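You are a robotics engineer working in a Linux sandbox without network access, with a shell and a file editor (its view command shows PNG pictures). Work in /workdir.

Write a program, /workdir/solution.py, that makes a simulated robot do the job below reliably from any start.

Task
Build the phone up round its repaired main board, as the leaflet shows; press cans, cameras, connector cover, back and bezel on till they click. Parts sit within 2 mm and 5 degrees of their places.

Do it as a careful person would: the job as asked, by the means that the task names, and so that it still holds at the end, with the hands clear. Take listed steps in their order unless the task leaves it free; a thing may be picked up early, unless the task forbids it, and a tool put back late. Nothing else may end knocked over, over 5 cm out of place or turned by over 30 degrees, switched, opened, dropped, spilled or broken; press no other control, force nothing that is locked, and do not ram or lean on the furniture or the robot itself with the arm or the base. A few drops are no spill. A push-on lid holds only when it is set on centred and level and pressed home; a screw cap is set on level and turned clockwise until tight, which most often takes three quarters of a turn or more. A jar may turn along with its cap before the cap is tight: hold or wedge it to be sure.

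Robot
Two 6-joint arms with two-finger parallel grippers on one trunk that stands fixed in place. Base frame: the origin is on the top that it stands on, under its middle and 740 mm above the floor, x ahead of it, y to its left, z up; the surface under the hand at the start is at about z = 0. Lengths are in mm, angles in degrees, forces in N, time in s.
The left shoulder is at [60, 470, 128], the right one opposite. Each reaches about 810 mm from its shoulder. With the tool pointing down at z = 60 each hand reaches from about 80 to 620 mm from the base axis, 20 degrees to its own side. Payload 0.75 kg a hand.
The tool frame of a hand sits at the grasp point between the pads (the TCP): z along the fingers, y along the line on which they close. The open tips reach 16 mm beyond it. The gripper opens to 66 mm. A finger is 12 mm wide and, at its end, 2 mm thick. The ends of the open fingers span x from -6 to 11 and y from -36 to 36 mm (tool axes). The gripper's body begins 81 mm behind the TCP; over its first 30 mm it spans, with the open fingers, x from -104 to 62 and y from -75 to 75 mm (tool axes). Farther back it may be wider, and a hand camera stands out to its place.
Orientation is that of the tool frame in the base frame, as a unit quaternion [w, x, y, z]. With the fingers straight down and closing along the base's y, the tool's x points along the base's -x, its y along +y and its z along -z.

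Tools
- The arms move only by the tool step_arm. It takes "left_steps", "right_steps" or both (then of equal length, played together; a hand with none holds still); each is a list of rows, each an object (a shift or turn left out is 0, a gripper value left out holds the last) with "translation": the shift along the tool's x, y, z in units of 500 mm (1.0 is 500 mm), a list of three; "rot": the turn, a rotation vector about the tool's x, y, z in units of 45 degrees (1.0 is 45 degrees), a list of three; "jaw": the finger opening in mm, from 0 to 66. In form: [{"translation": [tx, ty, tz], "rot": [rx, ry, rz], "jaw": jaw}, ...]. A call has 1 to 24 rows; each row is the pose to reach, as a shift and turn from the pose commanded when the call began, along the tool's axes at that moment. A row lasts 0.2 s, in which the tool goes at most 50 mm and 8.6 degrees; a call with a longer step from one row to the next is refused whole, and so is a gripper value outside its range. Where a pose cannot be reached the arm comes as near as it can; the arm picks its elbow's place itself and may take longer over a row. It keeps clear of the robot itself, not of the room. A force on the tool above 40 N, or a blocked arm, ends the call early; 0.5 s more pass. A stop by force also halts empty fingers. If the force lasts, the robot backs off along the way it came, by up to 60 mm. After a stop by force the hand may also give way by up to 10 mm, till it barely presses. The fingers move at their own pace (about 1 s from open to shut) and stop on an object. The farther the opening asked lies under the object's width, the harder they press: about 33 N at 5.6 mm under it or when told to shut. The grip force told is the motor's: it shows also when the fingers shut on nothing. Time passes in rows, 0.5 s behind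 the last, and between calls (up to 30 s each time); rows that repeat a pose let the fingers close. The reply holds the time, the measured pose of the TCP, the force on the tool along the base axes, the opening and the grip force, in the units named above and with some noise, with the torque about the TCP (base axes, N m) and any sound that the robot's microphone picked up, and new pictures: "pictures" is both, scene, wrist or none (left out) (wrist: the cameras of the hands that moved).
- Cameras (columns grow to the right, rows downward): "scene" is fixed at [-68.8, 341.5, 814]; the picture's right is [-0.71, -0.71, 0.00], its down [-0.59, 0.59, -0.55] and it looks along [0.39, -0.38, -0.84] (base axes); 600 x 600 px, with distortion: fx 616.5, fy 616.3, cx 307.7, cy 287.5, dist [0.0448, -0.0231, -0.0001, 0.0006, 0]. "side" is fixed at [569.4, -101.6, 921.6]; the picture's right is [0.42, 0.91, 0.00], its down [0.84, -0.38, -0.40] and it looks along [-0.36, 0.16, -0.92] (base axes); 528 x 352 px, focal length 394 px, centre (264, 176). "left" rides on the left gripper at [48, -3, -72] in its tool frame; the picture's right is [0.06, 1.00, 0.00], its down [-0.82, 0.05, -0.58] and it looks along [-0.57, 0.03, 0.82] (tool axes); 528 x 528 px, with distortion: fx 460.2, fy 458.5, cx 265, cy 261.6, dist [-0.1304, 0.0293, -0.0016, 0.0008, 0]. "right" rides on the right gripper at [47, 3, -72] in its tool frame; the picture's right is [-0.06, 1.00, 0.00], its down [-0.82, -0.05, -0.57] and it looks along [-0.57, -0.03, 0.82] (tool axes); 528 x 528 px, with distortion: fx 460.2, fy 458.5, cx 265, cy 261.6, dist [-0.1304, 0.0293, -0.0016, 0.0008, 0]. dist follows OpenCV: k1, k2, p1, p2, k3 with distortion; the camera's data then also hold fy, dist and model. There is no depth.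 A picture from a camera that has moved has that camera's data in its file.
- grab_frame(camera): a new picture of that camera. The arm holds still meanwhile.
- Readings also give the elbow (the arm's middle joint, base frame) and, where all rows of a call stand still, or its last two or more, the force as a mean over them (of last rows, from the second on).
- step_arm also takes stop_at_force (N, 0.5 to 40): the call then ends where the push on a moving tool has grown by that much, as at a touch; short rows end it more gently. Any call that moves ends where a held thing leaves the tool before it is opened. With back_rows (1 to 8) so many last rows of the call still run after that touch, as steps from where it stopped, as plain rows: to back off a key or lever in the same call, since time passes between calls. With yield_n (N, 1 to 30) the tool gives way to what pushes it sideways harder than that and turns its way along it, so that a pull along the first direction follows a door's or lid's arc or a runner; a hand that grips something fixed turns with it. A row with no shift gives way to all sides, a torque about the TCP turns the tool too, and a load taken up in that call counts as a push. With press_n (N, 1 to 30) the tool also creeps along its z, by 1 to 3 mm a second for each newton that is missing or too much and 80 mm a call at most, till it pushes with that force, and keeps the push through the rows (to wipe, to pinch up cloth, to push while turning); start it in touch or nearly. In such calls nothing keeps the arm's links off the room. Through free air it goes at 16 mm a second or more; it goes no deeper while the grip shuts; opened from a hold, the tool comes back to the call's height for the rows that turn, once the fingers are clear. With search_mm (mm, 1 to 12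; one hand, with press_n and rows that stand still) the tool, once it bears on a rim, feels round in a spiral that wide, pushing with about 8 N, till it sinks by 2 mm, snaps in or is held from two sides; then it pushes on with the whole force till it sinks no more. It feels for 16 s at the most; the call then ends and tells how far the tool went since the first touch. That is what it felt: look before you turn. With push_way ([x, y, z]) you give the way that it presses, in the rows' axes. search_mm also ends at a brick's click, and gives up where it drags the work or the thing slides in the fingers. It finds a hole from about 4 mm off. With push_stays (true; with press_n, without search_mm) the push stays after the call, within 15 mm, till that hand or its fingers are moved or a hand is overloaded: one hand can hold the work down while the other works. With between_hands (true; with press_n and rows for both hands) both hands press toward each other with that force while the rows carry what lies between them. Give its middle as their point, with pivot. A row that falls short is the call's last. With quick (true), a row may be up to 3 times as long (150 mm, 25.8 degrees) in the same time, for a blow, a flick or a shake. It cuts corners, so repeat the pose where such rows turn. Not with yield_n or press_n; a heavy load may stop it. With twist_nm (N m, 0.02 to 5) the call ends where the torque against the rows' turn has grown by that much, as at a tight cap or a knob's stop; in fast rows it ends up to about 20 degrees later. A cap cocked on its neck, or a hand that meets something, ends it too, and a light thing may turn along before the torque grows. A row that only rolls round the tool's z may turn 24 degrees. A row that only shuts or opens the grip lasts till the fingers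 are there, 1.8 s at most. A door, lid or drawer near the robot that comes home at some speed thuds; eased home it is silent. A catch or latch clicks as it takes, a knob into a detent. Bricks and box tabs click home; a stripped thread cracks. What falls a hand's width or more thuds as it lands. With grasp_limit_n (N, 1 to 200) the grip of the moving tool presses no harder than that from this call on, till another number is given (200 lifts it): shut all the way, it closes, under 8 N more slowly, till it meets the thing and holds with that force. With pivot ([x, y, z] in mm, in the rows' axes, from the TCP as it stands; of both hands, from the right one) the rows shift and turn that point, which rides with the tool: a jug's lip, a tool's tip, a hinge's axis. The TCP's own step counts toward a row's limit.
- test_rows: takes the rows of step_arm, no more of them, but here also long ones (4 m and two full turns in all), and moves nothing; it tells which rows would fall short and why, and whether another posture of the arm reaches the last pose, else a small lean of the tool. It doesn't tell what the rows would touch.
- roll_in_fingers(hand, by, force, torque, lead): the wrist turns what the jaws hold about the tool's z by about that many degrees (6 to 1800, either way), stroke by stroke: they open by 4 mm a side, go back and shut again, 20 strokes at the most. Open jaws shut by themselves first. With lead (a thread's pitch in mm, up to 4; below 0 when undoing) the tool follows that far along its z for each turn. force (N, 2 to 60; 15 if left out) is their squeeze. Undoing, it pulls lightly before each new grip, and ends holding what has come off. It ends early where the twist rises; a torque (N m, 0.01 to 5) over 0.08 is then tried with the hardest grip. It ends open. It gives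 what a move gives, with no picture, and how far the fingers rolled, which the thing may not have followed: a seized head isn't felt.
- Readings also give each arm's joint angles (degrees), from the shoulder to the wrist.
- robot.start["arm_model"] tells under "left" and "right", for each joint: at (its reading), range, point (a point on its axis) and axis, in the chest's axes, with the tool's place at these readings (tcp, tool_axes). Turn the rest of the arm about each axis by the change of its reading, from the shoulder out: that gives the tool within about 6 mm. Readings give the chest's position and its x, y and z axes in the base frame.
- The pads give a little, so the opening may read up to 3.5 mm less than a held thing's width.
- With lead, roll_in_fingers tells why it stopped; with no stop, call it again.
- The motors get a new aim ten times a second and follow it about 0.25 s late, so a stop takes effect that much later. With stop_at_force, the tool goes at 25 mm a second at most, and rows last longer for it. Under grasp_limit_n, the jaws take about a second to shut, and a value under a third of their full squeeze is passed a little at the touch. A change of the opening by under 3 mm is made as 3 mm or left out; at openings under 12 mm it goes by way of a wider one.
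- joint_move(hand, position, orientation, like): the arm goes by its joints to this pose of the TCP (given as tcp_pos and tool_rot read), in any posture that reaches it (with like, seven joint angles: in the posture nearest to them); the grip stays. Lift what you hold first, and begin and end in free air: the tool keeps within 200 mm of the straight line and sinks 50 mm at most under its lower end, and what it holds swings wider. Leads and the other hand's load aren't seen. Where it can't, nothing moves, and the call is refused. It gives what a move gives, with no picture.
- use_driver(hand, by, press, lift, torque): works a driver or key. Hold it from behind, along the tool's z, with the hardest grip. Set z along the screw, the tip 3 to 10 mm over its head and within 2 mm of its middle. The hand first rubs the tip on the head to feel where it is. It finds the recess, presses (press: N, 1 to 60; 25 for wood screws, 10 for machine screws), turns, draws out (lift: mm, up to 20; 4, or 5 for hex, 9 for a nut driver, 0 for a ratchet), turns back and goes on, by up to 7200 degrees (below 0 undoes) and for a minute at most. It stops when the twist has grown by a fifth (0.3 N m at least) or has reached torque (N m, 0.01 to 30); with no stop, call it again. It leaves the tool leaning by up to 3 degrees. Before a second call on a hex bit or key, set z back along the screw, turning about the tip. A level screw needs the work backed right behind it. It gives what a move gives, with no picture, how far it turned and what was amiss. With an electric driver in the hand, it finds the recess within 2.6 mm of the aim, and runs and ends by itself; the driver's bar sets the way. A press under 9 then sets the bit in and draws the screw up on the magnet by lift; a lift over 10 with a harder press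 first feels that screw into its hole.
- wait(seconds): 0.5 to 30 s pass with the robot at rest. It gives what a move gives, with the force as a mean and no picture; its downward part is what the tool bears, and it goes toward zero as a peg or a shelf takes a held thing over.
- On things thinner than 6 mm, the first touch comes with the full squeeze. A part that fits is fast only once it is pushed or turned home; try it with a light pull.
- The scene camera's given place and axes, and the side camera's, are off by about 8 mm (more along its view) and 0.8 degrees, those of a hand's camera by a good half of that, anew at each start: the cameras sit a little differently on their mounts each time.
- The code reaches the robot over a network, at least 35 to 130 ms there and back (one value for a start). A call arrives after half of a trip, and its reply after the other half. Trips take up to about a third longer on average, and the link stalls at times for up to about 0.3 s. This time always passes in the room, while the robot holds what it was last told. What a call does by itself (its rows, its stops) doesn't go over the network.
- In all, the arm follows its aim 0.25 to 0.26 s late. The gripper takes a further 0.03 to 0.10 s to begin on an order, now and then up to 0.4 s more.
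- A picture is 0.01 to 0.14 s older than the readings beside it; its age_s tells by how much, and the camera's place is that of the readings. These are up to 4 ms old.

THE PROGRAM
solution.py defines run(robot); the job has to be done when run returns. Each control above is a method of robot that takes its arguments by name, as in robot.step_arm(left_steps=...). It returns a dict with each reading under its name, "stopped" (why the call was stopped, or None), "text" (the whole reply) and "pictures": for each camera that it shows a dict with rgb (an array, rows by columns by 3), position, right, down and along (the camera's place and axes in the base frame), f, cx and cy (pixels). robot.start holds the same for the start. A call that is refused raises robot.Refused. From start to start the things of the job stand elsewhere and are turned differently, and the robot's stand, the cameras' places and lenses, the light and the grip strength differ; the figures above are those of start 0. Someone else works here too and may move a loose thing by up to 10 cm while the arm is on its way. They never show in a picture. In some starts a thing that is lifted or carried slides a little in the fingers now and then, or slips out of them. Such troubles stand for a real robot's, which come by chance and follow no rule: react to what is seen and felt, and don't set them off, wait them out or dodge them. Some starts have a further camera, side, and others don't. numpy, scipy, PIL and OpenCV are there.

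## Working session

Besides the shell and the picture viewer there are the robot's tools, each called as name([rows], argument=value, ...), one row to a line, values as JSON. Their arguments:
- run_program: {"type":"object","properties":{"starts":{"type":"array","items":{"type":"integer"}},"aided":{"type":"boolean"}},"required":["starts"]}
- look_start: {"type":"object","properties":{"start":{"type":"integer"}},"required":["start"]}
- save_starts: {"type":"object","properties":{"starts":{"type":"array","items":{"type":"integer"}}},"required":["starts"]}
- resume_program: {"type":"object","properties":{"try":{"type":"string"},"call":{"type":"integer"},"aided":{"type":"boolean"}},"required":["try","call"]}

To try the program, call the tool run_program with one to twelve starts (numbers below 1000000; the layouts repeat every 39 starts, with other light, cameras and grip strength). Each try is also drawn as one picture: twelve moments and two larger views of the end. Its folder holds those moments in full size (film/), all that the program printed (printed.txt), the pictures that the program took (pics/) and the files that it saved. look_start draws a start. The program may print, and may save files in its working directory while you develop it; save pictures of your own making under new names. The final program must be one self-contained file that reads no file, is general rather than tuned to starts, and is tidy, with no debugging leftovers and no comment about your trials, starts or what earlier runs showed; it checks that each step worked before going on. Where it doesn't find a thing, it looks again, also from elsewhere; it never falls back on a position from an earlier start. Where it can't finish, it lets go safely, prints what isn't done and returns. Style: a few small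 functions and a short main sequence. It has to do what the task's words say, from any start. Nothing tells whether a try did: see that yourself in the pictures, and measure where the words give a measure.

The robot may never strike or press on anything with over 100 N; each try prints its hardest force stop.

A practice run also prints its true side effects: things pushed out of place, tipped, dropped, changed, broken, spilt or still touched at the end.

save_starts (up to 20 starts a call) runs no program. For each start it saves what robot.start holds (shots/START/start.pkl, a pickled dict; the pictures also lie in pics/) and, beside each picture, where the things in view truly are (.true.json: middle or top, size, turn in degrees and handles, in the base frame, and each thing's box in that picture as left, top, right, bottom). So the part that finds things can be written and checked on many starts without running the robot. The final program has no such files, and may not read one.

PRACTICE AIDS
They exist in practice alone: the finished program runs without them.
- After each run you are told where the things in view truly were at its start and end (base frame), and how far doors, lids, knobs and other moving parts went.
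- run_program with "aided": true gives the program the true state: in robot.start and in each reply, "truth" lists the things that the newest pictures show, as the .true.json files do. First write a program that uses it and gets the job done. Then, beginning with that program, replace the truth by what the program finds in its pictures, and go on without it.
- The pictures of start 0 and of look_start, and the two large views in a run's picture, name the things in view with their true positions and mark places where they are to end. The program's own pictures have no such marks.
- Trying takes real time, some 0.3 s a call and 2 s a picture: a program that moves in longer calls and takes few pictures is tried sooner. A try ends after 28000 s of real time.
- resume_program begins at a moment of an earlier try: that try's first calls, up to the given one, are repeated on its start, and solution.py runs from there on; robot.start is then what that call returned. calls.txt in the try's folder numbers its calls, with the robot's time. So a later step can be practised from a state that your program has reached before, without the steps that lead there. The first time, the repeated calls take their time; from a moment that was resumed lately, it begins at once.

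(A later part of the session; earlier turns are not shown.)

run_program(starts=[2,4,6,8,11,1,3,5,14,19,31,20], aided=true)

```text
start 2: the program ran to its end; ended at 619 s after 423 calls; force stops 0; side effects: none; picture: runs/028_start2/film.png
truly, at the start (base frame, mm): repaired main board middle [119.0, 145.0, 16.0], turned -68.0 degrees; phone earpiece middle [262.0, 113.0, 15.0], turned -68.0 degrees; coin motor middle [149.0, 71.0, 15.0], turned -68.0 degrees; loudspeaker box middle [280.0, 215.0, 16.0], turned -68.0 degrees; small charging board middle [306.0, 150.0, 15.0], turned -68.0 degrees; flat phone battery middle [258.0, -213.0, 15.0], turned -105.0 degrees; charging coil plate middle [335.0, -234.0, 13.0], turned -105.0 degrees; sim card carrier middle [420.0, -245.0, 15.0], turned -105.0 degrees; large shield can middle [176.0, 179.0, 14.0], turned -68.0 degrees; small shield can middle [193.0, 137.0, 14.0], turned -68.0 degrees; connector cover middle [211.0, 93.0, 14.0], turned -68.0 degrees; large camera middle [227.0, 199.0, 15.0], turned -68.0 degrees; small camera middle [244.0, 158.0, 15.0], turned -68.0 degrees; teal phone back middle [281.0, -318.0, 14.0], turned -105.0 degrees; camera bezel middle [406.0, -315.0, 14.0], turned -105.0 degrees; open phone frame middle [308.0, -50.0, 27.0], turned -90.0 degrees
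truly, at the end (base frame, mm): repaired main board middle [192.0, 86.0, 13.0], turned -76.0 degrees; phone earpiece middle [345.0, -10.0, 10.0], turned -85.0 degrees; coin motor middle [247.0, -37.0, 27.0], turned -135.0 degrees; loudspeaker box middle [270.0, 144.0, 8.0], turned -75.0 degrees; small charging board middle [298.0, 122.0, 7.0], turned -72.0 degrees; flat phone battery middle [274.0, -152.0, 5.0], turned -100.0 degrees; charging coil plate middle [333.0, -221.0, 13.0], turned -104.0 degrees; sim card carrier middle [350.0, -166.0, 2.0], turned -96.0 degrees; large shield can middle [319.0, -5.0, 9.0], turned 88.0 degrees; small shield can middle [269.0, 43.0, 1.0], turned -79.0 degrees; connector cover middle [236.0, 95.0, 6.0], turned -160.0 degrees; large camera middle [304.0, 41.0, 2.0], turned -82.0 degrees; small camera middle [256.0, 132.0, 7.0], turned -71.0 degrees; teal phone back middle [282.0, -283.0, 11.0], turned -104.0 degrees; camera bezel middle [357.0, -124.0, 1.0], turned -117.0 degrees; wide parts board middle [322.0, -282.0, 7.0], turned -105.0 degrees
LOST drop main board [196.  86.  43.] [[192.0, 86.0, 13.0], 16]
LOST drop large can [325. -12.  50.] [[319.0, -5.0, 9.0], 180]
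LOST drop small can [275.  42.  46.] [[269.0, 43.0, 1.0], 0]
LOST drop large camera [309.  41.  48.] [[304.0, 41.0, 2.0], 0]
LOST drop small camera [262. 132.  42.] [[256.0, 132.0, 7.0], 0]
TROUBLE connector cover t=232 the connector cover is not where it was [216.39  93.1   44.12]
LOST drop coin motor [254. -21.  49.] [[247.0, -37.0, 27.0], 0]
LOST drop earpiece [349. -11.  46.] [[345.0, -10.0, 10.0], 0]
LOST drop charging board [302. 121.  42.] [[298.0, 122.0, 7.0], 0]
LOST drop loudspeaker [275. 143.  44.] [[270.0, 144.0, 8.0], 0]
LOST drop battery [ 273. -160.   43.] [[274.0, -153.0, 5.0], 6]
LOST drop coil plate [ 331. -225.   41.] [[333.0, -221.0, 13.0], 0]
LOST drop SIM carrier [ 349. -170.   39.] [[350.0, -166.0, 2.0], 0]
LOST drop back [ 282. -282.   40.] [[282.0, -283.0, 11.0], 10]
LOST drop bezel [ 360. -115.   48.] [[357.0, -124.0, 1.0], 0]

start 4: the program ran to its end; ended at 659 s after 451 calls; force stops 0; side effects: none; picture: runs/028_start4/film.png
truly, at the start (base frame, mm): repaired main board middle [163.0, 141.0, 16.0], turned -78.0 degrees; phone earpiece middle [298.0, 85.0, 15.0], turned -78.0 degrees; coin motor middle [180.0, 63.0, 15.0], turned -78.0 degrees; loudspeaker box middle [333.0, 183.0, 16.0], turned -78.0 degrees; small charging board middle [348.0, 114.0, 15.0], turned -78.0 degrees; flat phone battery middle [164.0, -175.0, 15.0], turned -87.0 degrees; charging coil plate middle [244.0, -171.0, 13.0], turned -87.0 degrees; sim card carrier middle [328.0, -155.0, 15.0], turned -87.0 degrees; large shield can middle [225.0, 164.0, 14.0], turned -78.0 degrees; small shield can middle [234.0, 120.0, 14.0], turned -78.0 degrees; connector cover middle [244.0, 73.0, 14.0], turned -78.0 degrees; large camera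 middle [278.0, 176.0, 15.0], turned -78.0 degrees; small camera middle [288.0, 132.0, 15.0], turned -78.0 degrees; teal phone back middle [219.0, -267.0, 14.0], turned -87.0 degrees; camera bezel middle [337.0, -227.0, 14.0], turned -87.0 degrees; open phone frame middle [308.0, -50.0, 27.0], turned -90.0 degrees
truly, at the end (base frame, mm): repaired main board middle [184.0, 126.0, 14.0], turned -80.0 degrees; coin motor middle [243.0, -34.0, 27.0], turned -63.0 degrees; loudspeaker box middle [270.0, 26.0, 5.0], turned -78.0 degrees; small charging board middle [302.0, 32.0, 5.0], turned -81.0 degrees; flat phone battery middle [254.0, -102.0, 19.0], turned -90.0 degrees; charging coil plate middle [262.0, -150.0, 12.0], turned -93.0 degrees; sim card carrier middle [293.0, -111.0, 7.0], turned -85.0 degrees; large shield can middle [310.0, 17.0, 5.0], turned -77.0 degrees; small shield can middle [342.0, -42.0, 26.0], turned -89.0 degrees; connector cover middle [270.0, 41.0, 6.0], turned -69.0 degrees; large camera middle [336.0, -7.0, 10.0], turned -88.0 degrees; teal phone back middle [304.0, -59.0, 35.0], turned -90.0 degrees; camera bezel middle [336.0, -210.0, 6.0], turned -88.0 degrees; black spacer middle [293.0, -527.0, 10.0], turned -90.0 degrees; thumb nut middle [341.0, -527.0, 12.0], turned -90.0 degrees; wide parts board middle [246.0, -221.0, 7.0], turned -87.0 degrees
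LOST drop main board [178. 127.  41.] [[184.0, 126.0, 14.0], 19]
LOST drop large can [309.  15.  47.] [[308.0, 17.0, 6.0], 26]
LOST drop small can [339. -40.  54.] [[342.0, -42.0, 26.0], 0]
LOST drop large camera [334.  -5.  49.] [[336.0, -7.0, 10.0], 0]
LOST drop small camera [291. 114.  40.] [[295.0, 112.0, 7.0], 0]
LOST drop connector cover [267.  46.  43.] [[270.0, 41.0, 6.0], 0]
LOST drop coin motor [253. -19.  49.] [[243.0, -34.0, 27.0], 180]
LOST drop earpiece [299.  77.  41.] [[302.0, 74.0, 7.0], 0]
  regrip charging board [0.05 0.38 1.   0.61 0.5  0.07] 18.0
LOST drop charging board [298.  33.  47.] [[302.0, 32.0, 5.0], 12]
LOST drop loudspeaker [274.  45.  45.] [[270.0, 26.0, 5.0], 15]
TROUBLE battery t=482 stopped in row 11 (right hand): the held thing left the tool [ 255.26 -102.96   43.  ]
LOST slip battery [ 255. -103.   43.] [[254.0, -102.0, 19.0], 39]
LOST drop coil plate [ 257. -144.   44.] [[262.0, -150.0, 13.0], 15]
LOST drop SIM carrier [ 291. -114.   42.] [[293.0, -111.0, 7.0], 26]
LOST drop back [303. -65.  50.] [[304.0, -59.0, 35.0], 5]
LOST drop bezel [ 333. -216.   40.] [[336.0, -210.0, 6.0], 0]

start 6: the program ran to its end; ended at 605 s after 441 calls; force stops 0; side effects: none; picture: runs/028_start6/film.png
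truly, at the start (base frame, mm): repaired main board middle [180.0, 167.0, 16.0], turned -82.0 degrees; phone earpiece middle [310.0, 101.0, 15.0], turned -82.0 degrees; coin motor middle [190.0, 88.0, 15.0], turned -82.0 degrees; loudspeaker box middle [352.0, 195.0, 16.0], turned -82.0 degrees; small charging board middle [362.0, 126.0, 15.0], turned -82.0 degrees; flat phone battery middle [158.0, -258.0, 15.0], turned -72.0 degrees; charging coil plate middle [234.0, -234.0, 13.0], turned -72.0 degrees; sim card carrier middle [312.0, -197.0, 15.0], turned -72.0 degrees; large shield can middle [243.0, 185.0, 14.0], turned -82.0 degrees; small shield can middle [249.0, 141.0, 14.0], turned -82.0 degrees; connector cover middle [255.0, 93.0, 14.0], turned -82.0 degrees; large camera middle [297.0, 193.0, 15.0], turned -82.0 degrees; small camera middle [303.0, 148.0, 15.0], turned -82.0 degrees; teal phone back middle [235.0, -334.0, 14.0], turned -72.0 degrees; camera bezel middle [338.0, -264.0, 14.0], turned -72.0 degrees; open phone frame middle [308.0, -50.0, 27.0], turned -90.0 degrees
truly, at the end (base frame, mm): repaired main board middle [205.0, 134.0, 13.0], turned -85.0 degrees; phone earpiece middle [317.0, 80.0, 7.0], turned -83.0 degrees; coin motor middle [248.0, -6.0, 10.0], turned -88.0 degrees; loudspeaker box middle [283.0, 41.0, 5.0], turned 30.0 degrees; small charging board middle [296.0, 34.0, 1.0], turned 171.0 degrees; flat phone battery middle [199.0, -185.0, 6.0], turned -67.0 degrees; charging coil plate middle [237.0, -224.0, 18.0], turned -71.0 degrees; sim card carrier middle [289.0, -136.0, 2.0], turned -81.0 degrees; large shield can middle [332.0, 42.0, 1.0], turned -98.0 degrees; small shield can middle [252.0, 119.0, 6.0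], turned 72.0 degrees; connector cover middle [273.0, 58.0, 6.0], turned -80.0 degrees; large camera middle [312.0, 116.0, 7.0], turned -85.0 degrees; small camera middle [333.0, 14.0, 2.0], turned -85.0 degrees; teal phone back middle [303.0, -69.0, 33.0], turned -89.0 degrees; camera bezel middle [341.0, -169.0, 6.0], turned -80.0 degrees; wide parts board middle [250.0, -282.0, 7.0], turned -72.0 degrees
LOST drop main board [211. 133.  41.] [[205.0, 134.0, 13.0], 10]
LOST drop large can [338.  -9.  50.] [[332.0, 42.0, 1.0], 0]
LOST drop small can [263. 127.  40.] [[252.0, 119.0, 6.0], 180]
LOST drop large camera [318. 117.  41.] [[312.0, 116.0, 7.0], 0]
LOST drop small camera [340.  13.  46.] [[333.0, 14.0, 2.0], 0]
LOST drop connector cover [281.  60.  43.] [[275.0, 59.0, 6.0], 0]
LOST drop coin motor [255.  -5.  47.] [[248.0, -6.0, 10.0], 0]
LOST drop earpiece [324.  80.  40.] [[317.0, 80.0, 7.0], 0]
LOST drop charging board [291.   0.  46.] [[294.0, 37.0, 1.0], 174]
LOST drop loudspeaker [298.  60.  45.] [[283.0, 41.0, 5.0], 174]
LOST drop battery [ 199. -203.   42.] [[199.0, -185.0, 6.0], 7]
TROUBLE coil plate t=484 the coil plate is not where it was [ 236.59 -238.33   38.66]
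LOST drop SIM carrier [ 292. -141.   44.] [[289.0, -136.0, 2.0], 0]
LOST drop back [310. -77.  52.] [[303.0, -69.0, 33.0], 0]
LOST drop bezel [ 345. -178.   45.] [[341.0, -169.0, 6.0], 0]

start 8: the program ran to its end; ended at 603 s after 433 calls; force stops 0; side effects: none; picture: runs/028_start8/film.png
truly, at the start (base frame, mm): repaired main board middle [187.0, 149.0, 16.0], turned -68.0 degrees; phone earpiece middle [330.0, 116.0, 15.0], turned -68.0 degrees; coin motor middle [217.0, 75.0, 15.0], turned -68.0 degrees; loudspeaker box middle [348.0, 218.0, 16.0], turned -68.0 degrees; small charging board middle [374.0, 153.0, 15.0], turned -68.0 degrees; flat phone battery middle [194.0, -181.0, 15.0], turned -118.0 degrees; charging coil plate middle [264.0, -219.0, 13.0], turned -118.0 degrees; sim card carrier middle [345.0, -248.0, 15.0], turned -118.0 degrees; large shield can middle [244.0, 182.0, 14.0], turned -68.0 degrees; small shield can middle [261.0, 140.0, 14.0], turned -68.0 degrees; connector cover middle [278.0, 96.0, 14.0], turned -68.0 degrees; large camera middle [295.0, 203.0, 15.0], turned -68.0 degrees; small camera middle [312.0, 161.0, 15.0], turned -68.0 degrees; teal phone back middle [193.0, -288.0, 14.0], turned -118.0 degrees; camera bezel middle [315.0, -314.0, 14.0], turned -118.0 degrees; open phone frame middle [308.0, -50.0, 27.0], turned -90.0 degrees
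truly, at the end (base frame, mm): repaired main board middle [291.0, 22.0, 8.0], turned -91.0 degrees; phone earpiece middle [355.0, 17.0, 2.0], turned -82.0 degrees; coin motor middle [230.0, 46.0, 7.0], turned -73.0 degrees; loudspeaker box middle [302.0, 108.0, 8.0], turned -76.0 degrees; small charging board middle [296.0, 21.0, 10.0], turned -123.0 degrees; flat phone battery middle [269.0, -118.0, 8.0], turned -100.0 degrees; charging coil plate middle [279.0, -175.0, 6.0], turned -109.0 degrees; sim card carrier middle [305.0, -165.0, 7.0], turned -104.0 degrees; large shield can middle [254.0, 160.0, 6.0], turned -71.0 degrees; small shield can middle [323.0, 28.0, 1.0], turned -8.0 degrees; connector cover middle [325.0, 25.0, 4.0], turned 134.0 degrees; large camera middle [308.0, 137.0, 7.0], turned -74.0 degrees; small camera middle [312.0, 83.0, 7.0], turned -72.0 degrees; teal phone back middle [288.0, -114.0, 17.0], turned -92.0 degrees; camera bezel middle [327.0, -192.0, 4.0], turned -137.0 degrees; wide parts board middle [241.0, -263.0, 7.0], turned -118.0 degrees
LOST drop main board [288.  15.  48.] [[291.0, 22.0, 8.0], 10]
LOST drop large can [248. 159.  41.] [[254.0, 160.0, 6.0], 0]
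LOST drop small can [311.   5.  47.] [[323.0, 28.0, 1.0], 0]
LOST drop large camera [299. 134.  43.] [[308.0, 137.0, 7.0], 0]
LOST drop small camera [314.  83.  43.] [[312.0, 83.0, 7.0], 180]
LOST drop connector cover [322. -17.  50.] [[325.0, 25.0, 4.0], 0]
LOST drop coin motor [222.  44.  42.] [[230.0, 46.0, 7.0], 0]
LOST drop earpiece [347.  16.  45.] [[355.0, 17.0, 2.0], 0]
  regrip charging board [ 0.33 -0.06  1.03  0.51  0.4   0.01] 18.0
LOST drop charging board [280.   7.  48.] [[296.0, 21.0, 10.0], 10]
LOST drop loudspeaker [296. 107.  42.] [[302.0, 108.0, 8.0], 0]
LOST drop battery [274. -85.  45.] [[269.0, -118.0, 8.0], 11]
LOST drop coil plate [ 272. -188.   42.] [[279.0, -175.0, 6.0], 1]
LOST drop SIM carrier [ 305. -161.   41.] [[305.0, -165.0, 7.0], 1]
LOST drop back [288. -90.  50.] [[288.0, -114.0, 17.0], 21]
LOST drop bezel [ 331. -190.   44.] [[327.0, -192.0, 4.0], 14]

start 11: the program ran to its end; ended at 617 s after 411 calls; force stops 0; side effects: none; picture: runs/028_start11/film.png
truly, at the start (base frame, mm): repaired main board middle [149.0, 185.0, 16.0], turned -101.0 degrees; phone earpiece middle [252.0, 81.0, 15.0], turned -101.0 degrees; coin motor middle [134.0, 106.0, 15.0], turned -101.0 degrees; loudspeaker box middle [322.0, 157.0, 16.0], turned -101.0 degrees; small charging board middle [309.0, 88.0, 15.0], turned -101.0 degrees; flat phone battery middle [216.0, -198.0, 15.0], turned -78.0 degrees; charging coil plate middle [294.0, -181.0, 13.0], turned -78.0 degrees; sim card carrier middle [374.0, -151.0, 15.0], turned -78.0 degrees; large shield can middle [215.0, 182.0, 14.0], turned -101.0 degrees; small shield can middle [207.0, 138.0, 14.0], turned -101.0 degrees; connector cover middle [198.0,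 91.0, 14.0], turned -101.0 degrees; large camera middle [269.0, 172.0, 15.0], turned -101.0 degrees; small camera middle [261.0, 128.0, 15.0], turned -101.0 degrees; teal phone back middle [285.0, -280.0, 14.0], turned -78.0 degrees; camera bezel middle [395.0, -221.0, 14.0], turned -78.0 degrees; open phone frame middle [308.0, -50.0, 27.0], turned -90.0 degrees
truly, at the end (base frame, mm): repaired main board middle [281.0, 31.0, 9.0], turned -95.0 degrees; phone earpiece middle [274.0, 54.0, 9.0], turned -97.0 degrees; coin motor middle [193.0, 47.0, 2.0], turned -95.0 degrees; loudspeaker box middle [275.0, 98.0, 9.0], turned 174.0 degrees; small charging board middle [292.0, 50.0, 10.0], turned -98.0 degrees; flat phone battery middle [276.0, -109.0, 16.0], turned -90.0 degrees; charging coil plate middle [302.0, -116.0, 18.0], turned -74.0 degrees; sim card carrier middle [330.0, -133.0, 10.0], turned -94.0 degrees; large shield can middle [259.0, 107.0, 6.0], turned -97.0 degrees; small shield can middle [351.0, -29.0, 26.0], turned -96.0 degrees; connector cover middle [234.0, 58.0, 6.0], turned -98.0 degrees; large camera middle [318.0, 39.0, 7.0], turned -94.0 degrees; small camera middle [322.0, 22.0, 2.0], turned -95.0 degrees; teal phone back middle [288.0, -241.0, 11.0], turned -78.0 degrees; camera bezel middle [376.0, -152.0, 14.0], turned 55.0 degrees; black spacer middle [293.0, -527.0, 10.0], turned -90.0 degrees
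LOST drop main board [288.  38.  49.] [[281.0, 31.0, 9.0], 3]
LOST drop large can [265. 112.  43.] [[259.0, 107.0, 6.0], 0]
LOST drop small can [341. -22.  51.] [[351.0, -29.0, 26.0], 180]
LOST drop large camera [326.  45.  45.] [[318.0, 39.0, 7.0], 0]
LOST drop small camera [332.  14.  46.] [[322.0, 22.0, 2.0], 0]
LOST drop connector cover [243.  63.  42.] [[234.0, 58.0, 6.0], 0]
LOST drop coin motor [202.  50.  44.] [[193.0, 47.0, 2.0], 0]
LOST drop earpiece [283.  63.  41.] [[274.0, 54.0, 9.0], 4]
LOST drop charging board [301.  55.  44.] [[292.0, 50.0, 10.0], 4]
LOST drop loudspeaker [290.  66.  43.] [[275.0, 98.0, 9.0], 8]
LOST drop battery [ 280. -104.   45.] [[276.0, -109.0, 16.0], 31]
LOST drop coil plate [310. -94.  48.] [[302.0, -116.0, 18.0], 27]
LOST drop SIM carrier [ 328. -121.   41.] [[329.0, -133.0, 10.0], 17]
LOST drop back [ 291. -249.   43.] [[288.0, -241.0, 11.0], 9]
LOST drop bezel [ 382. -172.   43.] [[376.0, -152.0, 14.0], 180]

start 1: the program ran to its end; ended at 1283 s after 958 calls; force stops 0; side effects: none; picture: runs/028_start1/film.png
truly, at the start (base frame, mm): repaired main board middle [245.0, 223.0, 16.0], turned -103.0 degrees; phone earpiece middle [344.0, 116.0, 15.0], turned -103.0 degrees; coin motor middle [227.0, 145.0, 15.0], turned -103.0 degrees; loudspeaker box middle [416.0, 190.0, 16.0], turned -103.0 degrees; small charging board middle [401.0, 121.0, 15.0], turned -103.0 degrees; flat phone battery middle [242.0, -165.0, 15.0], turned -102.0 degrees; charging coil plate middle [320.0, -182.0, 13.0], turned -102.0 degrees; sim card carrier middle [406.0, -188.0, 15.0], turned -102.0 degrees; large shield can middle [310.0, 218.0, 14.0], turned -103.0 degrees; small shield can middle [300.0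, 174.0, 14.0], turned -103.0 degrees; connector cover middle [290.0, 128.0, 14.0], turned -103.0 degrees; large camera middle [364.0, 206.0, 15.0], turned -103.0 degrees; small camera middle [354.0, 163.0, 15.0], turned -103.0 degrees; teal phone back middle [271.0, -269.0, 14.0], turned -102.0 degrees; camera bezel middle [396.0, -259.0, 14.0], turned -102.0 degrees; open phone frame middle [308.0, 0.0, 27.0], turned -90.0 degrees
truly, at the end (base frame, mm): repaired main board middle [348.0, 0.0, 28.0], turned -90.0 degrees; coin motor middle [265.0, 16.0, 27.0], turned -90.0 degrees; loudspeaker box middle [247.0, 17.0, 28.0], turned -90.0 degrees; small charging board middle [247.0, -12.0, 27.0], turned -90.0 degrees; flat phone battery middle [258.0, -120.0, 7.0], turned -102.0 degrees; charging coil plate middle [301.0, -1.0, 25.0], turned -90.0 degrees; sim card carrier middle [266.0, -19.0, 27.0], turned -90.0 degrees; large shield can middle [353.0, -1.0, 27.0], turned -90.0 degrees; small shield can middle [344.0, -20.0, 27.0], turned -90.0 degrees; connector cover middle [335.0, -1.0, 27.0], turned -93.0 degrees; large camera middle [357.0, 19.0, 28.0], turned -90.0 degrees; teal phone back middle [307.0, -1.0, 32.0], turned -90.0 degrees; camera bezel middle [349.0, 18.0, 34.0], turned -90.0 degrees; black spacer middle [293.0, -477.0, 10.0], turned -90.0 degrees; small heat pad middle [225.0, -503.0, 10.0], turned -90.0 degrees; thumb nut middle [341.0, -477.0, 12.0], turned -90.0 degrees
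TROUBLE battery t=818 stopped in row 9 (right hand): the held thing left the tool [273.26 -86.94  46.33]
LOST slip battery [273. -87.  46.] [[258.0, -120.0, 7.0], 10]
BAD placed coil plate drop 4.8 [ 0.15  0.   -2.98] [ 0.08  0.14 -0.23 -0.4   0.24 -0.16] True [-0.03  0.27 -0.59  0.2  -3.65  1.69]
BAD sim 11 True False [11.02  0.31 -0.    0.69  0.74  0.36] [-1.5, -5.2, 2.0]
BAD sim 6.5 True False [5.89 0.02 0.01 0.41 0.55 0.44] [0.1, -1.0, 0.0]

start 3: the program ran to its end; ended at 1268 s after 924 calls; force stops 0; side effects: none; picture: runs/028_start3/film.png
truly, at the start (base frame, mm): repaired main board middle [154.0, 217.0, 16.0], turned -116.0 degrees; phone earpiece middle [225.0, 89.0, 15.0], turned -116.0 degrees; coin motor middle [119.0, 145.0, 15.0], turned -116.0 degrees; loudspeaker box middle [313.0, 144.0, 16.0], turned -116.0 degrees; small charging board middle [282.0, 81.0, 15.0], turned -116.0 degrees; flat phone battery middle [246.0, -191.0, 15.0], turned -106.0 degrees; charging coil plate middle [322.0, -214.0, 13.0], turned -106.0 degrees; sim card carrier middle [407.0, -226.0, 15.0], turned -106.0 degrees; large shield can middle [217.0, 197.0, 14.0], turned -116.0 degrees; small shield can middle [197.0, 157.0, 14.0], turned -116.0 degrees; connector cover middle [176.0, 114.0, 14.0], turned -116.0 degrees; large camera middle [266.0, 173.0, 15.0], turned -116.0 degrees; small camera middle [246.0, 132.0, 15.0], turned -116.0 degrees; teal phone back middle [267.0, -296.0, 14.0], turned -106.0 degrees; camera bezel middle [392.0, -296.0, 14.0], turned -106.0 degrees; open phone frame middle [308.0, -50.0, 27.0], turned -90.0 degrees
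truly, at the end (base frame, mm): repaired main board middle [348.0, -50.0, 28.0], turned -90.0 degrees; coin motor middle [266.0, -33.0, 27.0], turned -90.0 degrees; loudspeaker box middle [246.0, -33.0, 28.0], turned -90.0 degrees; small charging board middle [247.0, -63.0, 27.0], turned -90.0 degrees; flat phone battery middle [302.0, -51.0, 27.0], turned -90.0 degrees; charging coil plate middle [301.0, -50.0, 30.0], turned -89.0 degrees; sim card carrier middle [265.0, -69.0, 27.0], turned -90.0 degrees; large shield can middle [353.0, -51.0, 27.0], turned -90.0 degrees; connector cover middle [335.0, -51.0, 27.0], turned -91.0 degrees; teal phone back middle [308.0, -50.0, 32.0], turned -90.0 degrees; camera bezel middle [349.0, -31.0, 34.0], turned -90.0 degrees; wide parts board middle [308.0, -261.0, 7.0], turned -106.0 degrees; black spacer middle [293.0, -527.0, 10.0], turned -90.0 degrees; thumb nut middle [341.0, -527.0, 12.0], turned -90.0 degrees; small heat pad middle [225.0, -553.0, 10.0], turned -90.0 degrees; black spacer middle [293.0, -572.0, 10.0], turned -90.0 degrees

start 5: the program ran to its end; ended at 1257 s after 916 calls; force stops 1, the hardest at 40 N; side effects: none; picture: runs/028_start5/film.png
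truly, at the start (base frame, mm): repaired main board middle [215.0, 150.0, 16.0], turned -91.0 degrees; phone earpiece middle [334.0, 66.0, 15.0], turned -91.0 degrees; coin motor middle [214.0, 70.0, 15.0], turned -91.0 degrees; loudspeaker box middle [390.0, 153.0, 16.0], turned -91.0 degrees; small charging board middle [390.0, 83.0, 15.0], turned -91.0 degrees; flat phone battery middle [167.0, -189.0, 15.0], turned -81.0 degrees; charging coil plate middle [246.0, -177.0, 13.0], turned -81.0 degrees; sim card carrier middle [328.0, -151.0, 15.0], turned -81.0 degrees; large shield can middle [280.0, 159.0, 14.0], turned -91.0 degrees; small shield can middle [280.0, 114.0, 14.0], turned -91.0 degrees; connector cover middle [279.0, 66.0, 14.0], turned -91.0 degrees; large camera middle [335.0, 159.0, 15.0], turned -91.0 degrees; small camera middle [335.0, 114.0, 15.0], turned -91.0 degrees; teal phone back middle [232.0, -275.0, 14.0], turned -81.0 degrees; camera bezel middle [345.0, -222.0, 14.0], turned -81.0 degrees; open phone frame middle [308.0, -50.0, 27.0], turned -90.0 degrees
truly, at the end (base frame, mm): repaired main board middle [349.0, -51.0, 28.0], turned -90.0 degrees; coin motor middle [265.0, -34.0, 27.0], turned -90.0 degrees; loudspeaker box middle [247.0, -33.0, 28.0], turned -90.0 degrees; small charging board middle [247.0, -62.0, 27.0], turned -90.0 degrees; flat phone battery middle [301.0, -50.0, 27.0], turned -90.0 degrees; charging coil plate middle [301.0, -50.0, 30.0], turned -90.0 degrees; sim card carrier middle [265.0, -69.0, 27.0], turned -90.0 degrees; large shield can middle [354.0, -52.0, 29.0], turned -89.0 degrees; teal phone back middle [308.0, -50.0, 32.0], turned -90.0 degrees; camera bezel middle [349.0, -32.0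, 34.0], turned -90.0 degrees; black spacer middle [293.0, -527.0, 10.0], turned -90.0 degrees; wide parts board middle [254.0, -226.0, 7.0], turned -81.0 degrees; thumb nut middle [341.0, -527.0, 12.0], turned -90.0 degrees; small heat pad middle [225.0, -553.0, 10.0], turned -90.0 degrees; black spacer middle [293.0, -572.0, 10.0], turned -90.0 degrees; thumb nut middle [341.0, -572.0, 12.0], turned -90.0 degrees
  press stopped in row 2 (left hand): the force on the tool passed its limit at 40 N (the readings are from after the stop)
BAD pressed large can 28 [-1.34  2.57 -1.21] True [-0.42 -0.27  0.4   0.28 -0.2   0.56]
TROUBLE small can t=213 the left hand cannot reach there [346.9  -67.94  42.84]
  regrip charging board [ 0.84 -1.55 -0.33  0.02 -0.13  0.21] 18.1
BAD placed charging board drop 9.9 [-0.27 -0.08 -3.01] [ 0.09 -0.2   0.21  0.27 -0.08  0.26] True [ 0.48  1.38 -0.15  0.06  0.21  0.21]

start 14: the program ran to its end; ended at 1231 s after 892 calls; force stops 3, the hardest at 40 N; side effects: none; picture: runs/028_start14/film.png
truly, at the start (base frame, mm): repaired main board middle [287.0, 202.0, 16.0], turned -91.0 degrees; phone earpiece middle [405.0, 116.0, 15.0], turned -91.0 degrees; coin motor middle [285.0, 122.0, 15.0], turned -91.0 degrees; loudspeaker box middle [462.0, 202.0, 16.0], turned -91.0 degrees; small charging board middle [460.0, 132.0, 15.0], turned -91.0 degrees; flat phone battery middle [230.0, -252.0, 15.0], turned -63.0 degrees; charging coil plate middle [302.0, -216.0, 13.0], turned -63.0 degrees; sim card carrier middle [372.0, -167.0, 15.0], turned -63.0 degrees; large shield can middle [352.0, 210.0, 14.0], turned -91.0 degrees; small shield can middle [351.0, 165.0, 14.0], turned -91.0 degrees;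 connector cover middle [350.0, 117.0, 14.0], turned -91.0 degrees; large camera middle [407.0, 209.0, 15.0], turned -91.0 degrees; small camera middle [406.0, 164.0, 15.0], turned -91.0 degrees; teal phone back middle [317.0, -314.0, 14.0], turned -63.0 degrees; camera bezel middle [409.0, -230.0, 14.0], turned -63.0 degrees; open phone frame middle [358.0, -50.0, 27.0], turned -90.0 degrees
truly, at the end (base frame, mm): repaired main board middle [399.0, -50.0, 28.0], turned -90.0 degrees; coin motor middle [315.0, -33.0, 27.0], turned -90.0 degrees; loudspeaker box middle [297.0, -33.0, 28.0], turned -90.0 degrees; small charging board middle [296.0, -62.0, 27.0], turned -90.0 degrees; flat phone battery middle [261.0, -185.0, 9.0], turned -59.0 degrees; charging coil plate middle [301.0, -206.0, 15.0], turned -63.0 degrees; sim card carrier middle [315.0, -69.0, 27.0], turned -90.0 degrees; large shield can middle [404.0, -51.0, 27.0], turned -90.0 degrees; small shield can middle [395.0, -70.0, 27.0], turned -89.0 degrees; teal phone back middle [357.0, -51.0, 33.0], turned -92.0 degrees; camera bezel middle [400.0, -33.0, 35.0], turned -91.0 degrees; wide parts board middle [324.0, -261.0, 7.0], turned -63.0 degrees; black spacer middle [343.0, -527.0, 10.0], turned -90.0 degrees; small heat pad middle [275.0, -553.0, 10.0], turned -90.0 degrees; thumb nut middle [391.0, -527.0, 12.0], turned -90.0 degrees; black spacer middle [343.0, -572.0, 10.0], turned -90.0 degrees
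  press stopped in row 4 (left hand): the force on the tool passed its limit at 40 N (the readings are from after the stop)
BAD pressed large camera 24 [-1.49  1.75  0.03] True [-0.37 -0.49 -0.14  0.16  0.66 -0.19]
  press stopped in row 4 (left hand): the force on the tool passed its limit at 40 N (the readings are from after the stop)
BAD pressed small camera 24 [-0.8   1.01 -0.19] True [ 0.15 -0.15  0.07  0.05  0.2  -0.02]
BAD placed connector cover drop 6.1 [-0.42 -0.29  0.92] [-0.17  0.21 -0.32  0.5   0.09 -0.29] True [-1.13 -0.32 -0.48 -0.02  0.61 -1.33]
  press stopped in row 3 (left hand): the force on the tool passed its limit at 40 N (the readings are from after the stop)
BAD pressed connector cover 28 [-1.22  2.53  1.12] True [-1.15 -0.4  -0.84 -0.04  0.73 -1.4 ]
TROUBLE battery t=868 stopped in row 10 (right hand): the held thing left the tool [ 286.59 -167.28   47.37]
LOST slip battery [ 287. -167.   47.] [[261.0, -185.0, 9.0], 14]
TROUBLE coil plate t=884 the coil plate is not where it was [ 306.18 -220.33   39.35]
BAD placed bezel drop 2.4 [-0.01 -0.87 -1.84] [ 0.07  0.14  0.1  -0.19  0.28  0.16] True [ 1.19  0.24  0.69  0.72 -0.08 -0.53]

start 19: the program ran to its end; ended at 1355 s after 1031 calls; force stops 0; side effects: none; picture: runs/028_start19/film.png
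truly, at the start (base frame, mm): repaired main board middle [228.0, 138.0, 16.0], turned -93.0 degrees; phone earpiece middle [343.0, 48.0, 15.0], turned -93.0 degrees; coin motor middle [224.0, 58.0, 15.0], turned -93.0 degrees; loudspeaker box middle [403.0, 133.0, 16.0], turned -93.0 degrees; small charging board middle [399.0, 63.0, 15.0], turned -93.0 degrees; flat phone battery middle [191.0, -194.0, 15.0], turned -88.0 degrees; charging coil plate middle [271.0, -192.0, 13.0], turned -88.0 degrees; sim card carrier middle [355.0, -177.0, 15.0], turned -88.0 degrees; large shield can middle [294.0, 144.0, 14.0], turned -93.0 degrees; small shield can middle [291.0, 99.0, 14.0], turned -93.0 degrees; connector cover middle [289.0, 51.0, 14.0], turned -93.0 degrees; large camera middle [348.0, 141.0, 15.0], turned -93.0 degrees; small camera middle [346.0, 96.0, 15.0], turned -93.0 degrees; teal phone back middle [244.0, -288.0, 14.0], turned -88.0 degrees; camera bezel middle [363.0, -249.0, 14.0], turned -88.0 degrees; small parts board middle [311.0, 98.0, 7.0], turned -93.0 degrees
truly, at the end (base frame, mm): repaired main board middle [398.0, -50.0, 28.0], turned -90.0 degrees; coin motor middle [316.0, -33.0, 27.0], turned -90.0 degrees; loudspeaker box middle [297.0, -33.0, 28.0], turned -90.0 degrees; small charging board middle [297.0, -62.0, 27.0], turned -89.0 degrees; flat phone battery middle [352.0, -50.0, 27.0], turned -90.0 degrees; charging coil plate middle [351.0, -50.0, 30.0], turned -91.0 degrees; sim card carrier middle [315.0, -69.0, 27.0], turned -90.0 degrees; large shield can middle [403.0, -51.0, 27.0], turned -89.0 degrees; connector cover middle [385.0, -51.0, 27.0], turned -92.0 degrees; teal phone back middle [358.0, -50.0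, 32.0], turned -90.0 degrees; camera bezel middle [399.0, -32.0, 34.0], turned -90.0 degrees; wide parts board middle [272.0, -242.0, 7.0], turned -88.0 degrees; black spacer middle [343.0, -527.0, 10.0], turned -90.0 degrees; small heat pad middle [275.0, -553.0, 10.0], turned -90.0 degrees; thumb nut middle [391.0, -527.0, 12.0], turned -90.0 degrees; black spacer middle [343.0, -572.0, 10.0], turned -90.0 degrees

start 31: the program ran to its end; ended at 1347 s after 967 calls; force stops 1, the hardest at 40 N; side effects: none; picture: runs/028_start31/film.png
truly, at the start (base frame, mm): repaired main board middle [180.0, 137.0, 16.0], turned -69.0 degrees; phone earpiece middle [322.0, 102.0, 15.0], turned -69.0 degrees; coin motor middle [209.0, 62.0, 15.0], turned -69.0 degrees; loudspeaker box middle [342.0, 204.0, 16.0], turned -69.0 degrees; small charging board middle [367.0, 139.0, 15.0], turned -69.0 degrees; flat phone battery middle [225.0, -228.0, 15.0], turned -78.0 degrees; charging coil plate middle [303.0, -211.0, 13.0], turned -78.0 degrees; sim card carrier middle [383.0, -181.0, 15.0], turned -78.0 degrees; large shield can middle [237.0, 169.0, 14.0], turned -69.0 degrees; small shield can middle [253.0, 127.0, 14.0], turned -69.0 degrees; connector cover middle [270.0, 83.0, 14.0], turned -69.0 degrees; large camera middle [288.0, 189.0, 15.0], turned -69.0 degrees; small camera middle [305.0, 147.0, 15.0], turned -69.0 degrees; teal phone back middle [294.0, -310.0, 14.0], turned -78.0 degrees; camera bezel middle [404.0, -250.0, 14.0], turned -78.0 degrees; open phone frame middle [308.0, -50.0, 27.0], turned -90.0 degrees
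truly, at the end (base frame, mm): repaired main board middle [348.0, -50.0, 28.0], turned -90.0 degrees; coin motor middle [266.0, -33.0, 27.0], turned -90.0 degrees; loudspeaker box middle [247.0, -33.0, 28.0], turned -90.0 degrees; small charging board middle [247.0, -62.0, 27.0], turned -90.0 degrees; flat phone battery middle [301.0, -50.0, 27.0], turned -90.0 degrees; charging coil plate middle [301.0, -50.0, 30.0], turned -90.0 degrees; sim card carrier middle [266.0, -69.0, 27.0], turned -90.0 degrees; large shield can middle [353.0, -51.0, 29.0], turned -90.0 degrees; small shield can middle [344.0, -70.0, 27.0], turned -88.0 degrees; connector cover middle [335.0, -51.0, 29.0], turned -89.0 degrees; large camera middle [357.0, -31.0, 28.0], turned -90.0 degrees; teal phone back middle [308.0, -50.0, 32.0], turned -90.0 degrees; camera bezel middle [349.0, -31.0, 34.0], turned -90.0 degrees; wide parts board middle [314.0, -260.0, 7.0], turned -78.0 degrees; black spacer middle [293.0, -527.0, 10.0], turned -90.0 degrees; small heat pad middle [225.0, -553.0, 10.0], turned -90.0 degrees
TROUBLE large can t=106 the left hand cannot reach there [351.74 -58.25  57.7 ]
  press stopped in row 4 (left hand): the force on the tool passed its limit at 40 N (the readings are from after the stop)
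BAD pressed connector cover 24 [-0.54  1.5  -0.17] True [ 0.03 -0.17  0.56 -0.01 -0.04  0.07]
  regrip SIM carrier [ 0.29  2.96  1.2  -0.49  0.78 -0.05] 14.6

start 20: the program ran to its end; ended at 1185 s after 850 calls; force stops 0; side effects: none; picture: runs/028_start20/film.png
truly, at the start (base frame, mm): repaired main board middle [200.0, 190.0, 16.0], turned -75.0 degrees; phone earpiece middle [337.0, 140.0, 15.0], turned -75.0 degrees; coin motor middle [221.0, 113.0, 15.0], turned -75.0 degrees; loudspeaker box middle [368.0, 239.0, 16.0], turned -75.0 degrees; small charging board middle [386.0, 172.0, 15.0], turned -75.0 degrees; flat phone battery middle [235.0, -222.0, 15.0], turned -57.0 degrees; charging coil plate middle [302.0, -178.0, 13.0], turned -57.0 degrees; sim card carrier middle [367.0, -122.0, 15.0], turned -57.0 degrees; large shield can middle [261.0, 216.0, 14.0], turned -75.0 degrees; small shield can middle [272.0, 173.0, 14.0], turned -75.0 degrees; connector cover middle [284.0, 126.0, 14.0], turned -75.0 degrees; large camera middle [314.0, 230.0, 15.0], turned -75.0 degrees; small camera middle [325.0, 187.0, 15.0], turned -75.0 degrees; teal phone back middle [328.0, -274.0, 14.0], turned -57.0 degrees; camera bezel middle [410.0, -180.0, 14.0], turned -57.0 degrees; open phone frame middle [358.0, 0.0, 27.0], turned -90.0 degrees
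truly, at the end (base frame, mm): repaired main board middle [399.0, 0.0, 28.0], turned -90.0 degrees; coin motor middle [316.0, 17.0, 27.0], turned -90.0 degrees; loudspeaker box middle [297.0, 17.0, 28.0], turned -90.0 degrees; small charging board middle [297.0, -12.0, 27.0], turned -90.0 degrees; flat phone battery middle [351.0, 0.0, 27.0], turned -90.0 degrees; charging coil plate middle [351.0, 0.0, 30.0], turned -90.0 degrees; sim card carrier middle [316.0, -19.0, 27.0], turned -90.0 degrees; large shield can middle [404.0, -1.0, 27.0], turned -90.0 degrees; connector cover middle [385.0, -1.0, 27.0], turned -90.0 degrees; teal phone back middle [358.0, 0.0, 32.0], turned -90.0 degrees; camera bezel middle [400.0, 19.0, 34.0], turned -90.0 degrees; small heat pad middle [275.0, -503.0, 10.0], turned -90.0 degrees; black spacer middle [343.0, -477.0, 10.0], turned -90.0 degrees; thumb nut middle [391.0, -477.0, 12.0], turned -90.0 degrees; black spacer middle [343.0, -522.0, 10.0], turned -90.0 degrees; wide parts board middle [329.0, -220.0, 7.0], turned -57.0 degrees
TROUBLE large can t=153 the left hand cannot reach there [401.72 -11.55  29.3 ]
TROUBLE small can t=210 the left hand cannot reach there [393.14 -24.66  26.33]
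```

```bash
cd /workdir; ls runs/027_start2 | grep -v "^v\|state"; awk '/kept large can/,/kept large camera/' runs/028_start20/full.txt | grep -v "jig \|left mat\| frame " | cut -c1-175
```

```text
calls.txt
ev.pkl
film
film.png
full.txt
log.pkl
looks.pkl
pics
printed.txt
solution.py
== kept large can at t= 72.4
  v016 large can        n 120 share 0.57 [-0.   -0.04 -0.03 -0.01  0.03 -0.36] sd [1.66 1.66 0.2  2.92] 0.2s g0
  v017 large can        n 120 share 0.68 [ 0.07  0.02 -0.03 -0.02  0.02  0.02] sd [0.14 0.12 0.17 0.46] 0.0s g0
  settle True 4s [ -0.61   0.43 -10.72   0.21   0.19  -0.06] -> [-0.37 -0.37 -0.32  0.08  0.18  0.  ]
  v018 large can        n 120 share 0.71 [ 0.01 -0.06  0.   -0.01  0.06  0.08] sd [0.12 0.09 0.15 0.32] 0.0s g0
  settle True 3s [-0.26 -0.5  -0.31  0.11  0.19  0.07] -> [-0.05  0.24 -0.12  0.18  0.28  0.15]
  v019 large can        n  71 share 0.86 [ 0.05 -0.04 -0.02 -0.    0.13 -0.07] sd [0.61 0.6  0.15 1.52] 0.1s g0
  v020 large can        n  91 share 0.80 [-0.01  0.01 -0.04  0.    0.26  0.04] sd [0.14 0.14 0.18 0.5 ] 0.0s g0
  v020 large can        n  91 share 0.81 [ 0.21  0.03 -0.43  0.02  0.16  0.15] sd [1.51 1.51 1.51 3.04] 0.2s g0
  ok held large can 21.7 [-0.21  0.01 -1.1 ] tilt 4
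  v021 main board       n 962 share 0.79 [ 0.04  0.03 -0.   -0.03 -0.    0.  ] sd [0.27 0.22 0.37 0.3 ] 0.1s g0
  v021 large can        n  77 share 0.52 [-0.    0.01  0.    0.07 -0.02  0.04] sd [0.11 0.07 0.16 0.35] 0.0s g1
  v021 large can        n  75 share 0.75 [-0.37  0.06  0.28  0.47 -3.5   0.51] sd [1.5  1.5  1.51 3.02] 0.2s g2
  v jolt large can [-0.37  0.06  0.28  0.47 -3.5   0.51]
  v022 main board       n 882 share 0.74 [-0.01  0.02  0.   -0.08 -0.06 -0.03] sd [0.14 0.08 0.27 0.18] 0.1s g2
  v022 large can        n  94 share 0.72 [-0.06  0.    0.06  0.16  0.27  0.01] sd [0.4  0.11 0.7  0.63] 0.0s g2
  v022 large can        n  94 share 0.72 [-0.16  0.04  0.11  1.17  0.77  0.09] sd [1.55 1.5  1.65 3.06] 0.3s g2
  settle True 5s [ -0.4    1.16 -11.89   0.2    0.56   0.08] -> [ 0.35 -0.39 -0.14 -0.04 -0.   -0.04]
  v023 main board       n 825 share 0.65 [ 0.04  0.06 -0.06  0.01  0.   -0.02] sd [0.1  0.07 0.22 0.15] 0.1s g1
  v023 large can        n  75 share 0.72 [-0.04  0.02  0.04  0.42  0.27  0.08] sd [0.3  0.09 0.53 0.5 ] 0.0s g2
  v023 large can        n  75 share 0.85 [ 0.27 -0.   -0.19  0.19  2.83 -0.36] sd [1.53 1.5  1.59 3.04] 0.3s g2
  settle True 11s [ 0.36 -0.58 -1.37 -0.3   0.39 -0.14] -> [ 0.26 -0.07  0.37 -0.14  0.56 -0.18]
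  v024 main board       n 814 share 0.59 [ 0.01 -0.03  0.03  0.03  0.    0.02] sd [0.09 0.06 0.19 0.12] 0.1s g1
  v024 large can        n  75 share 0.74 [-0.02  0.01  0.02  0.16  0.14  0.03] sd [0.25 0.07 0.44 0.39] 0.0s g2
  v024 large can        n  75 share 0.85 [ 0.27 -0.03 -0.17 -0.31  2.64 -0.33] sd [1.52 1.5  1.56 3.03] 0.3s g2
  settle True 0s [ 0.14 -0.17  0.38 -0.29  0.7  -0.2 ] -> [ 0.14 -0.17  0.38 -0.29  0.7  -0.2 ]
  v025 main board       n1031 share 0.76 [ 0.17  0.2  -0.04 -0.05 -0.01 -0.15] sd [0.22 0.24 0.19 0.25] 0.1s g0
  v025 large can        n 150 share 0.88 [ 0.03  0.04  0.34 -0.04 -0.18 -0.02] sd [0.7  0.7  0.72 2.  ] 0.1s g0
  ok placed large can drop 2.4 [ 0.21 -0.11 -1.5 ] [ 0.14 -0.17  0.38 -0.29  0.7  -0.2 ] True [ 0.04  0.04  0.32 -0.05 -0.19 -0.03]
  settle True 3s [-0.61  0.88 -9.01  0.22  0.11 -0.  ] -> [-0.05  0.1   0.29  0.08 -0.05  0.24]
  settle True 9s [-0.05  0.1  -1.81  0.08 -0.05  0.24] -> [-0.08 -0.29 -0.38  0.07  0.11  0.19]
  v push 4 [-0.16  0.58 -0.09] [-13.0, 18.6, -0.2]
  v push 8 [-0.26  1.08 -0.4 ] [1.0, -1.9, 12.1]
  v push 12 [-0.27  1.22 -0.62] [-10.2, 14.2, 10.8]
  !! t=149.4  ['heard: snap']
  v push 16 [-0.26  0.68 -1.1 ] [-12.4, 16.8, 12.8]
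TROUBLE large can t=153 the left hand cannot reach there [401.72 -11.55  29.3 ]
  v026 snap trouble
  v027 snap trouble
== kept small can at t= 159.4
  v028 small can        n  60 share 0.62 [ 0.13  0.43 -0.01 -0.    0.02  0.13] sd [1.66 1.66 0.19 2.92] 0.2s g0
  v029 small can        n  60 share 0.49 [-0.04 -0.04 -0.   -0.   -0.   -0.08] sd [0.15 0.12 0.16 0.88] 0.0s g0
  settle True 4s [ -0.     1.34 -11.31   0.3   -0.01  -0.03] -> [ 0.25 -0.23 -0.3   0.32  0.16 -0.15]
  v030 small can        n  60 share 0.52 [-0.02 -0.   -0.01  0.02  0.01  0.  ] sd [0.12 0.11 0.15 0.63] 0.0s g0
  settle True 2s [ 0.36 -0.24 -0.22  0.35  0.13 -0.14] -> [-0.16 -0.09 -0.21  0.41  0.24 -0.15]
  v031 small can        n  21 share 0.91 [ 0.07  0.04  0.   -0.03  0.01  0.85] sd [0.61 0.61 0.15 1.6 ] 0.1s g0
  v032 small can        n  43 share 0.94 [-0.    0.02 -0.01 -0.06  0.07  0.26] sd [0.17 0.21 0.18 1.03] 0.0s g0
  ok held small can 13.9 [ 0.06 -0.01 -0.58] tilt 8
  v033 main board       n 464 share 0.54 [-0.   -0.48  0.04 -0.04 -0.   -0.1 ] sd [0.27 0.24 0.22 0.28] 0.1s g1
  v033 small can        n  26 share 0.82 [ 0.    0.    0.   -0.02 -0.02  0.08] sd [0.13 0.14 0.17 0.78] 0.0s g2
  v034 main board       n 423 share 0.51 [ 0.   -0.03  0.01 -0.    0.    0.01] sd [0.23 0.08 0.2  0.19] 0.1s g2
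  v034 small can        n  43 share 0.53 [ 0.   -0.    0.   -0.02 -0.02  0.08] sd [0.13 0.11 0.17 0.73] 0.0s g2
  v034 small can        n  32 share 0.80 [-0.4   0.06  0.28 -0.37 -4.78  0.41] sd [1.51 1.5  1.51 3.09] 0.2s g1
  v jolt small can [-0.4   0.06  0.28 -0.37 -4.78  0.41]
  settle True 9s [ -0.28   0.45 -13.4    5.14  -0.32  -0.13] -> [ 0.15  0.27  0.03  0.15 -0.14  0.05]
  v035 main board       n 429 share 0.39 [ 0.03 -0.01  0.01  0.    0.    0.01] sd [0.22 0.06 0.18 0.16] 0.1s g2
  v035 main board       n 429 share 0.71 [-0.83 -0.03  0.01  0.    0.01  0.14] sd [2.51 2.5  0.21 5.  ] 0.7s g0
  v jolt main board [-0.83 -0.03  0.01  0.    0.01  0.14]
  v035 small can        n  40 share 0.84 [ 0.04 -0.    0.02 -0.12 -0.56  0.01] sd [0.76 0.31 1.24 2.08] 0.0s g2
  settle True 10s [ 0.29  0.89 -1.41  0.62 -0.19  0.16] -> [ 0.17 -0.17  0.42  0.55 -0.27  0.14]
  v036 main board       n 410 share 0.74 [-0.08  0.01  0.02 -0.03  0.   -0.04] sd [0.11 0.07 0.18 0.22] 0.1s g1
  v036 small can        n  26 share 0.81 [ 0.01 -0.    0.    0.24 -0.05  0.03] sd [0.74 0.28 1.22 2.02] 0.0s g2
  settle True 0s [ 0.1  -0.17  0.18  0.6   0.03  0.06] -> [ 0.1  -0.17  0.18  0.6   0.03  0.06]
TROUBLE small can t=210 the left hand cannot reach there [393.14 -24.66  26.33]
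  v037 snap trouble
  v038 snap trouble
== kept large camera at t= 216.3
```

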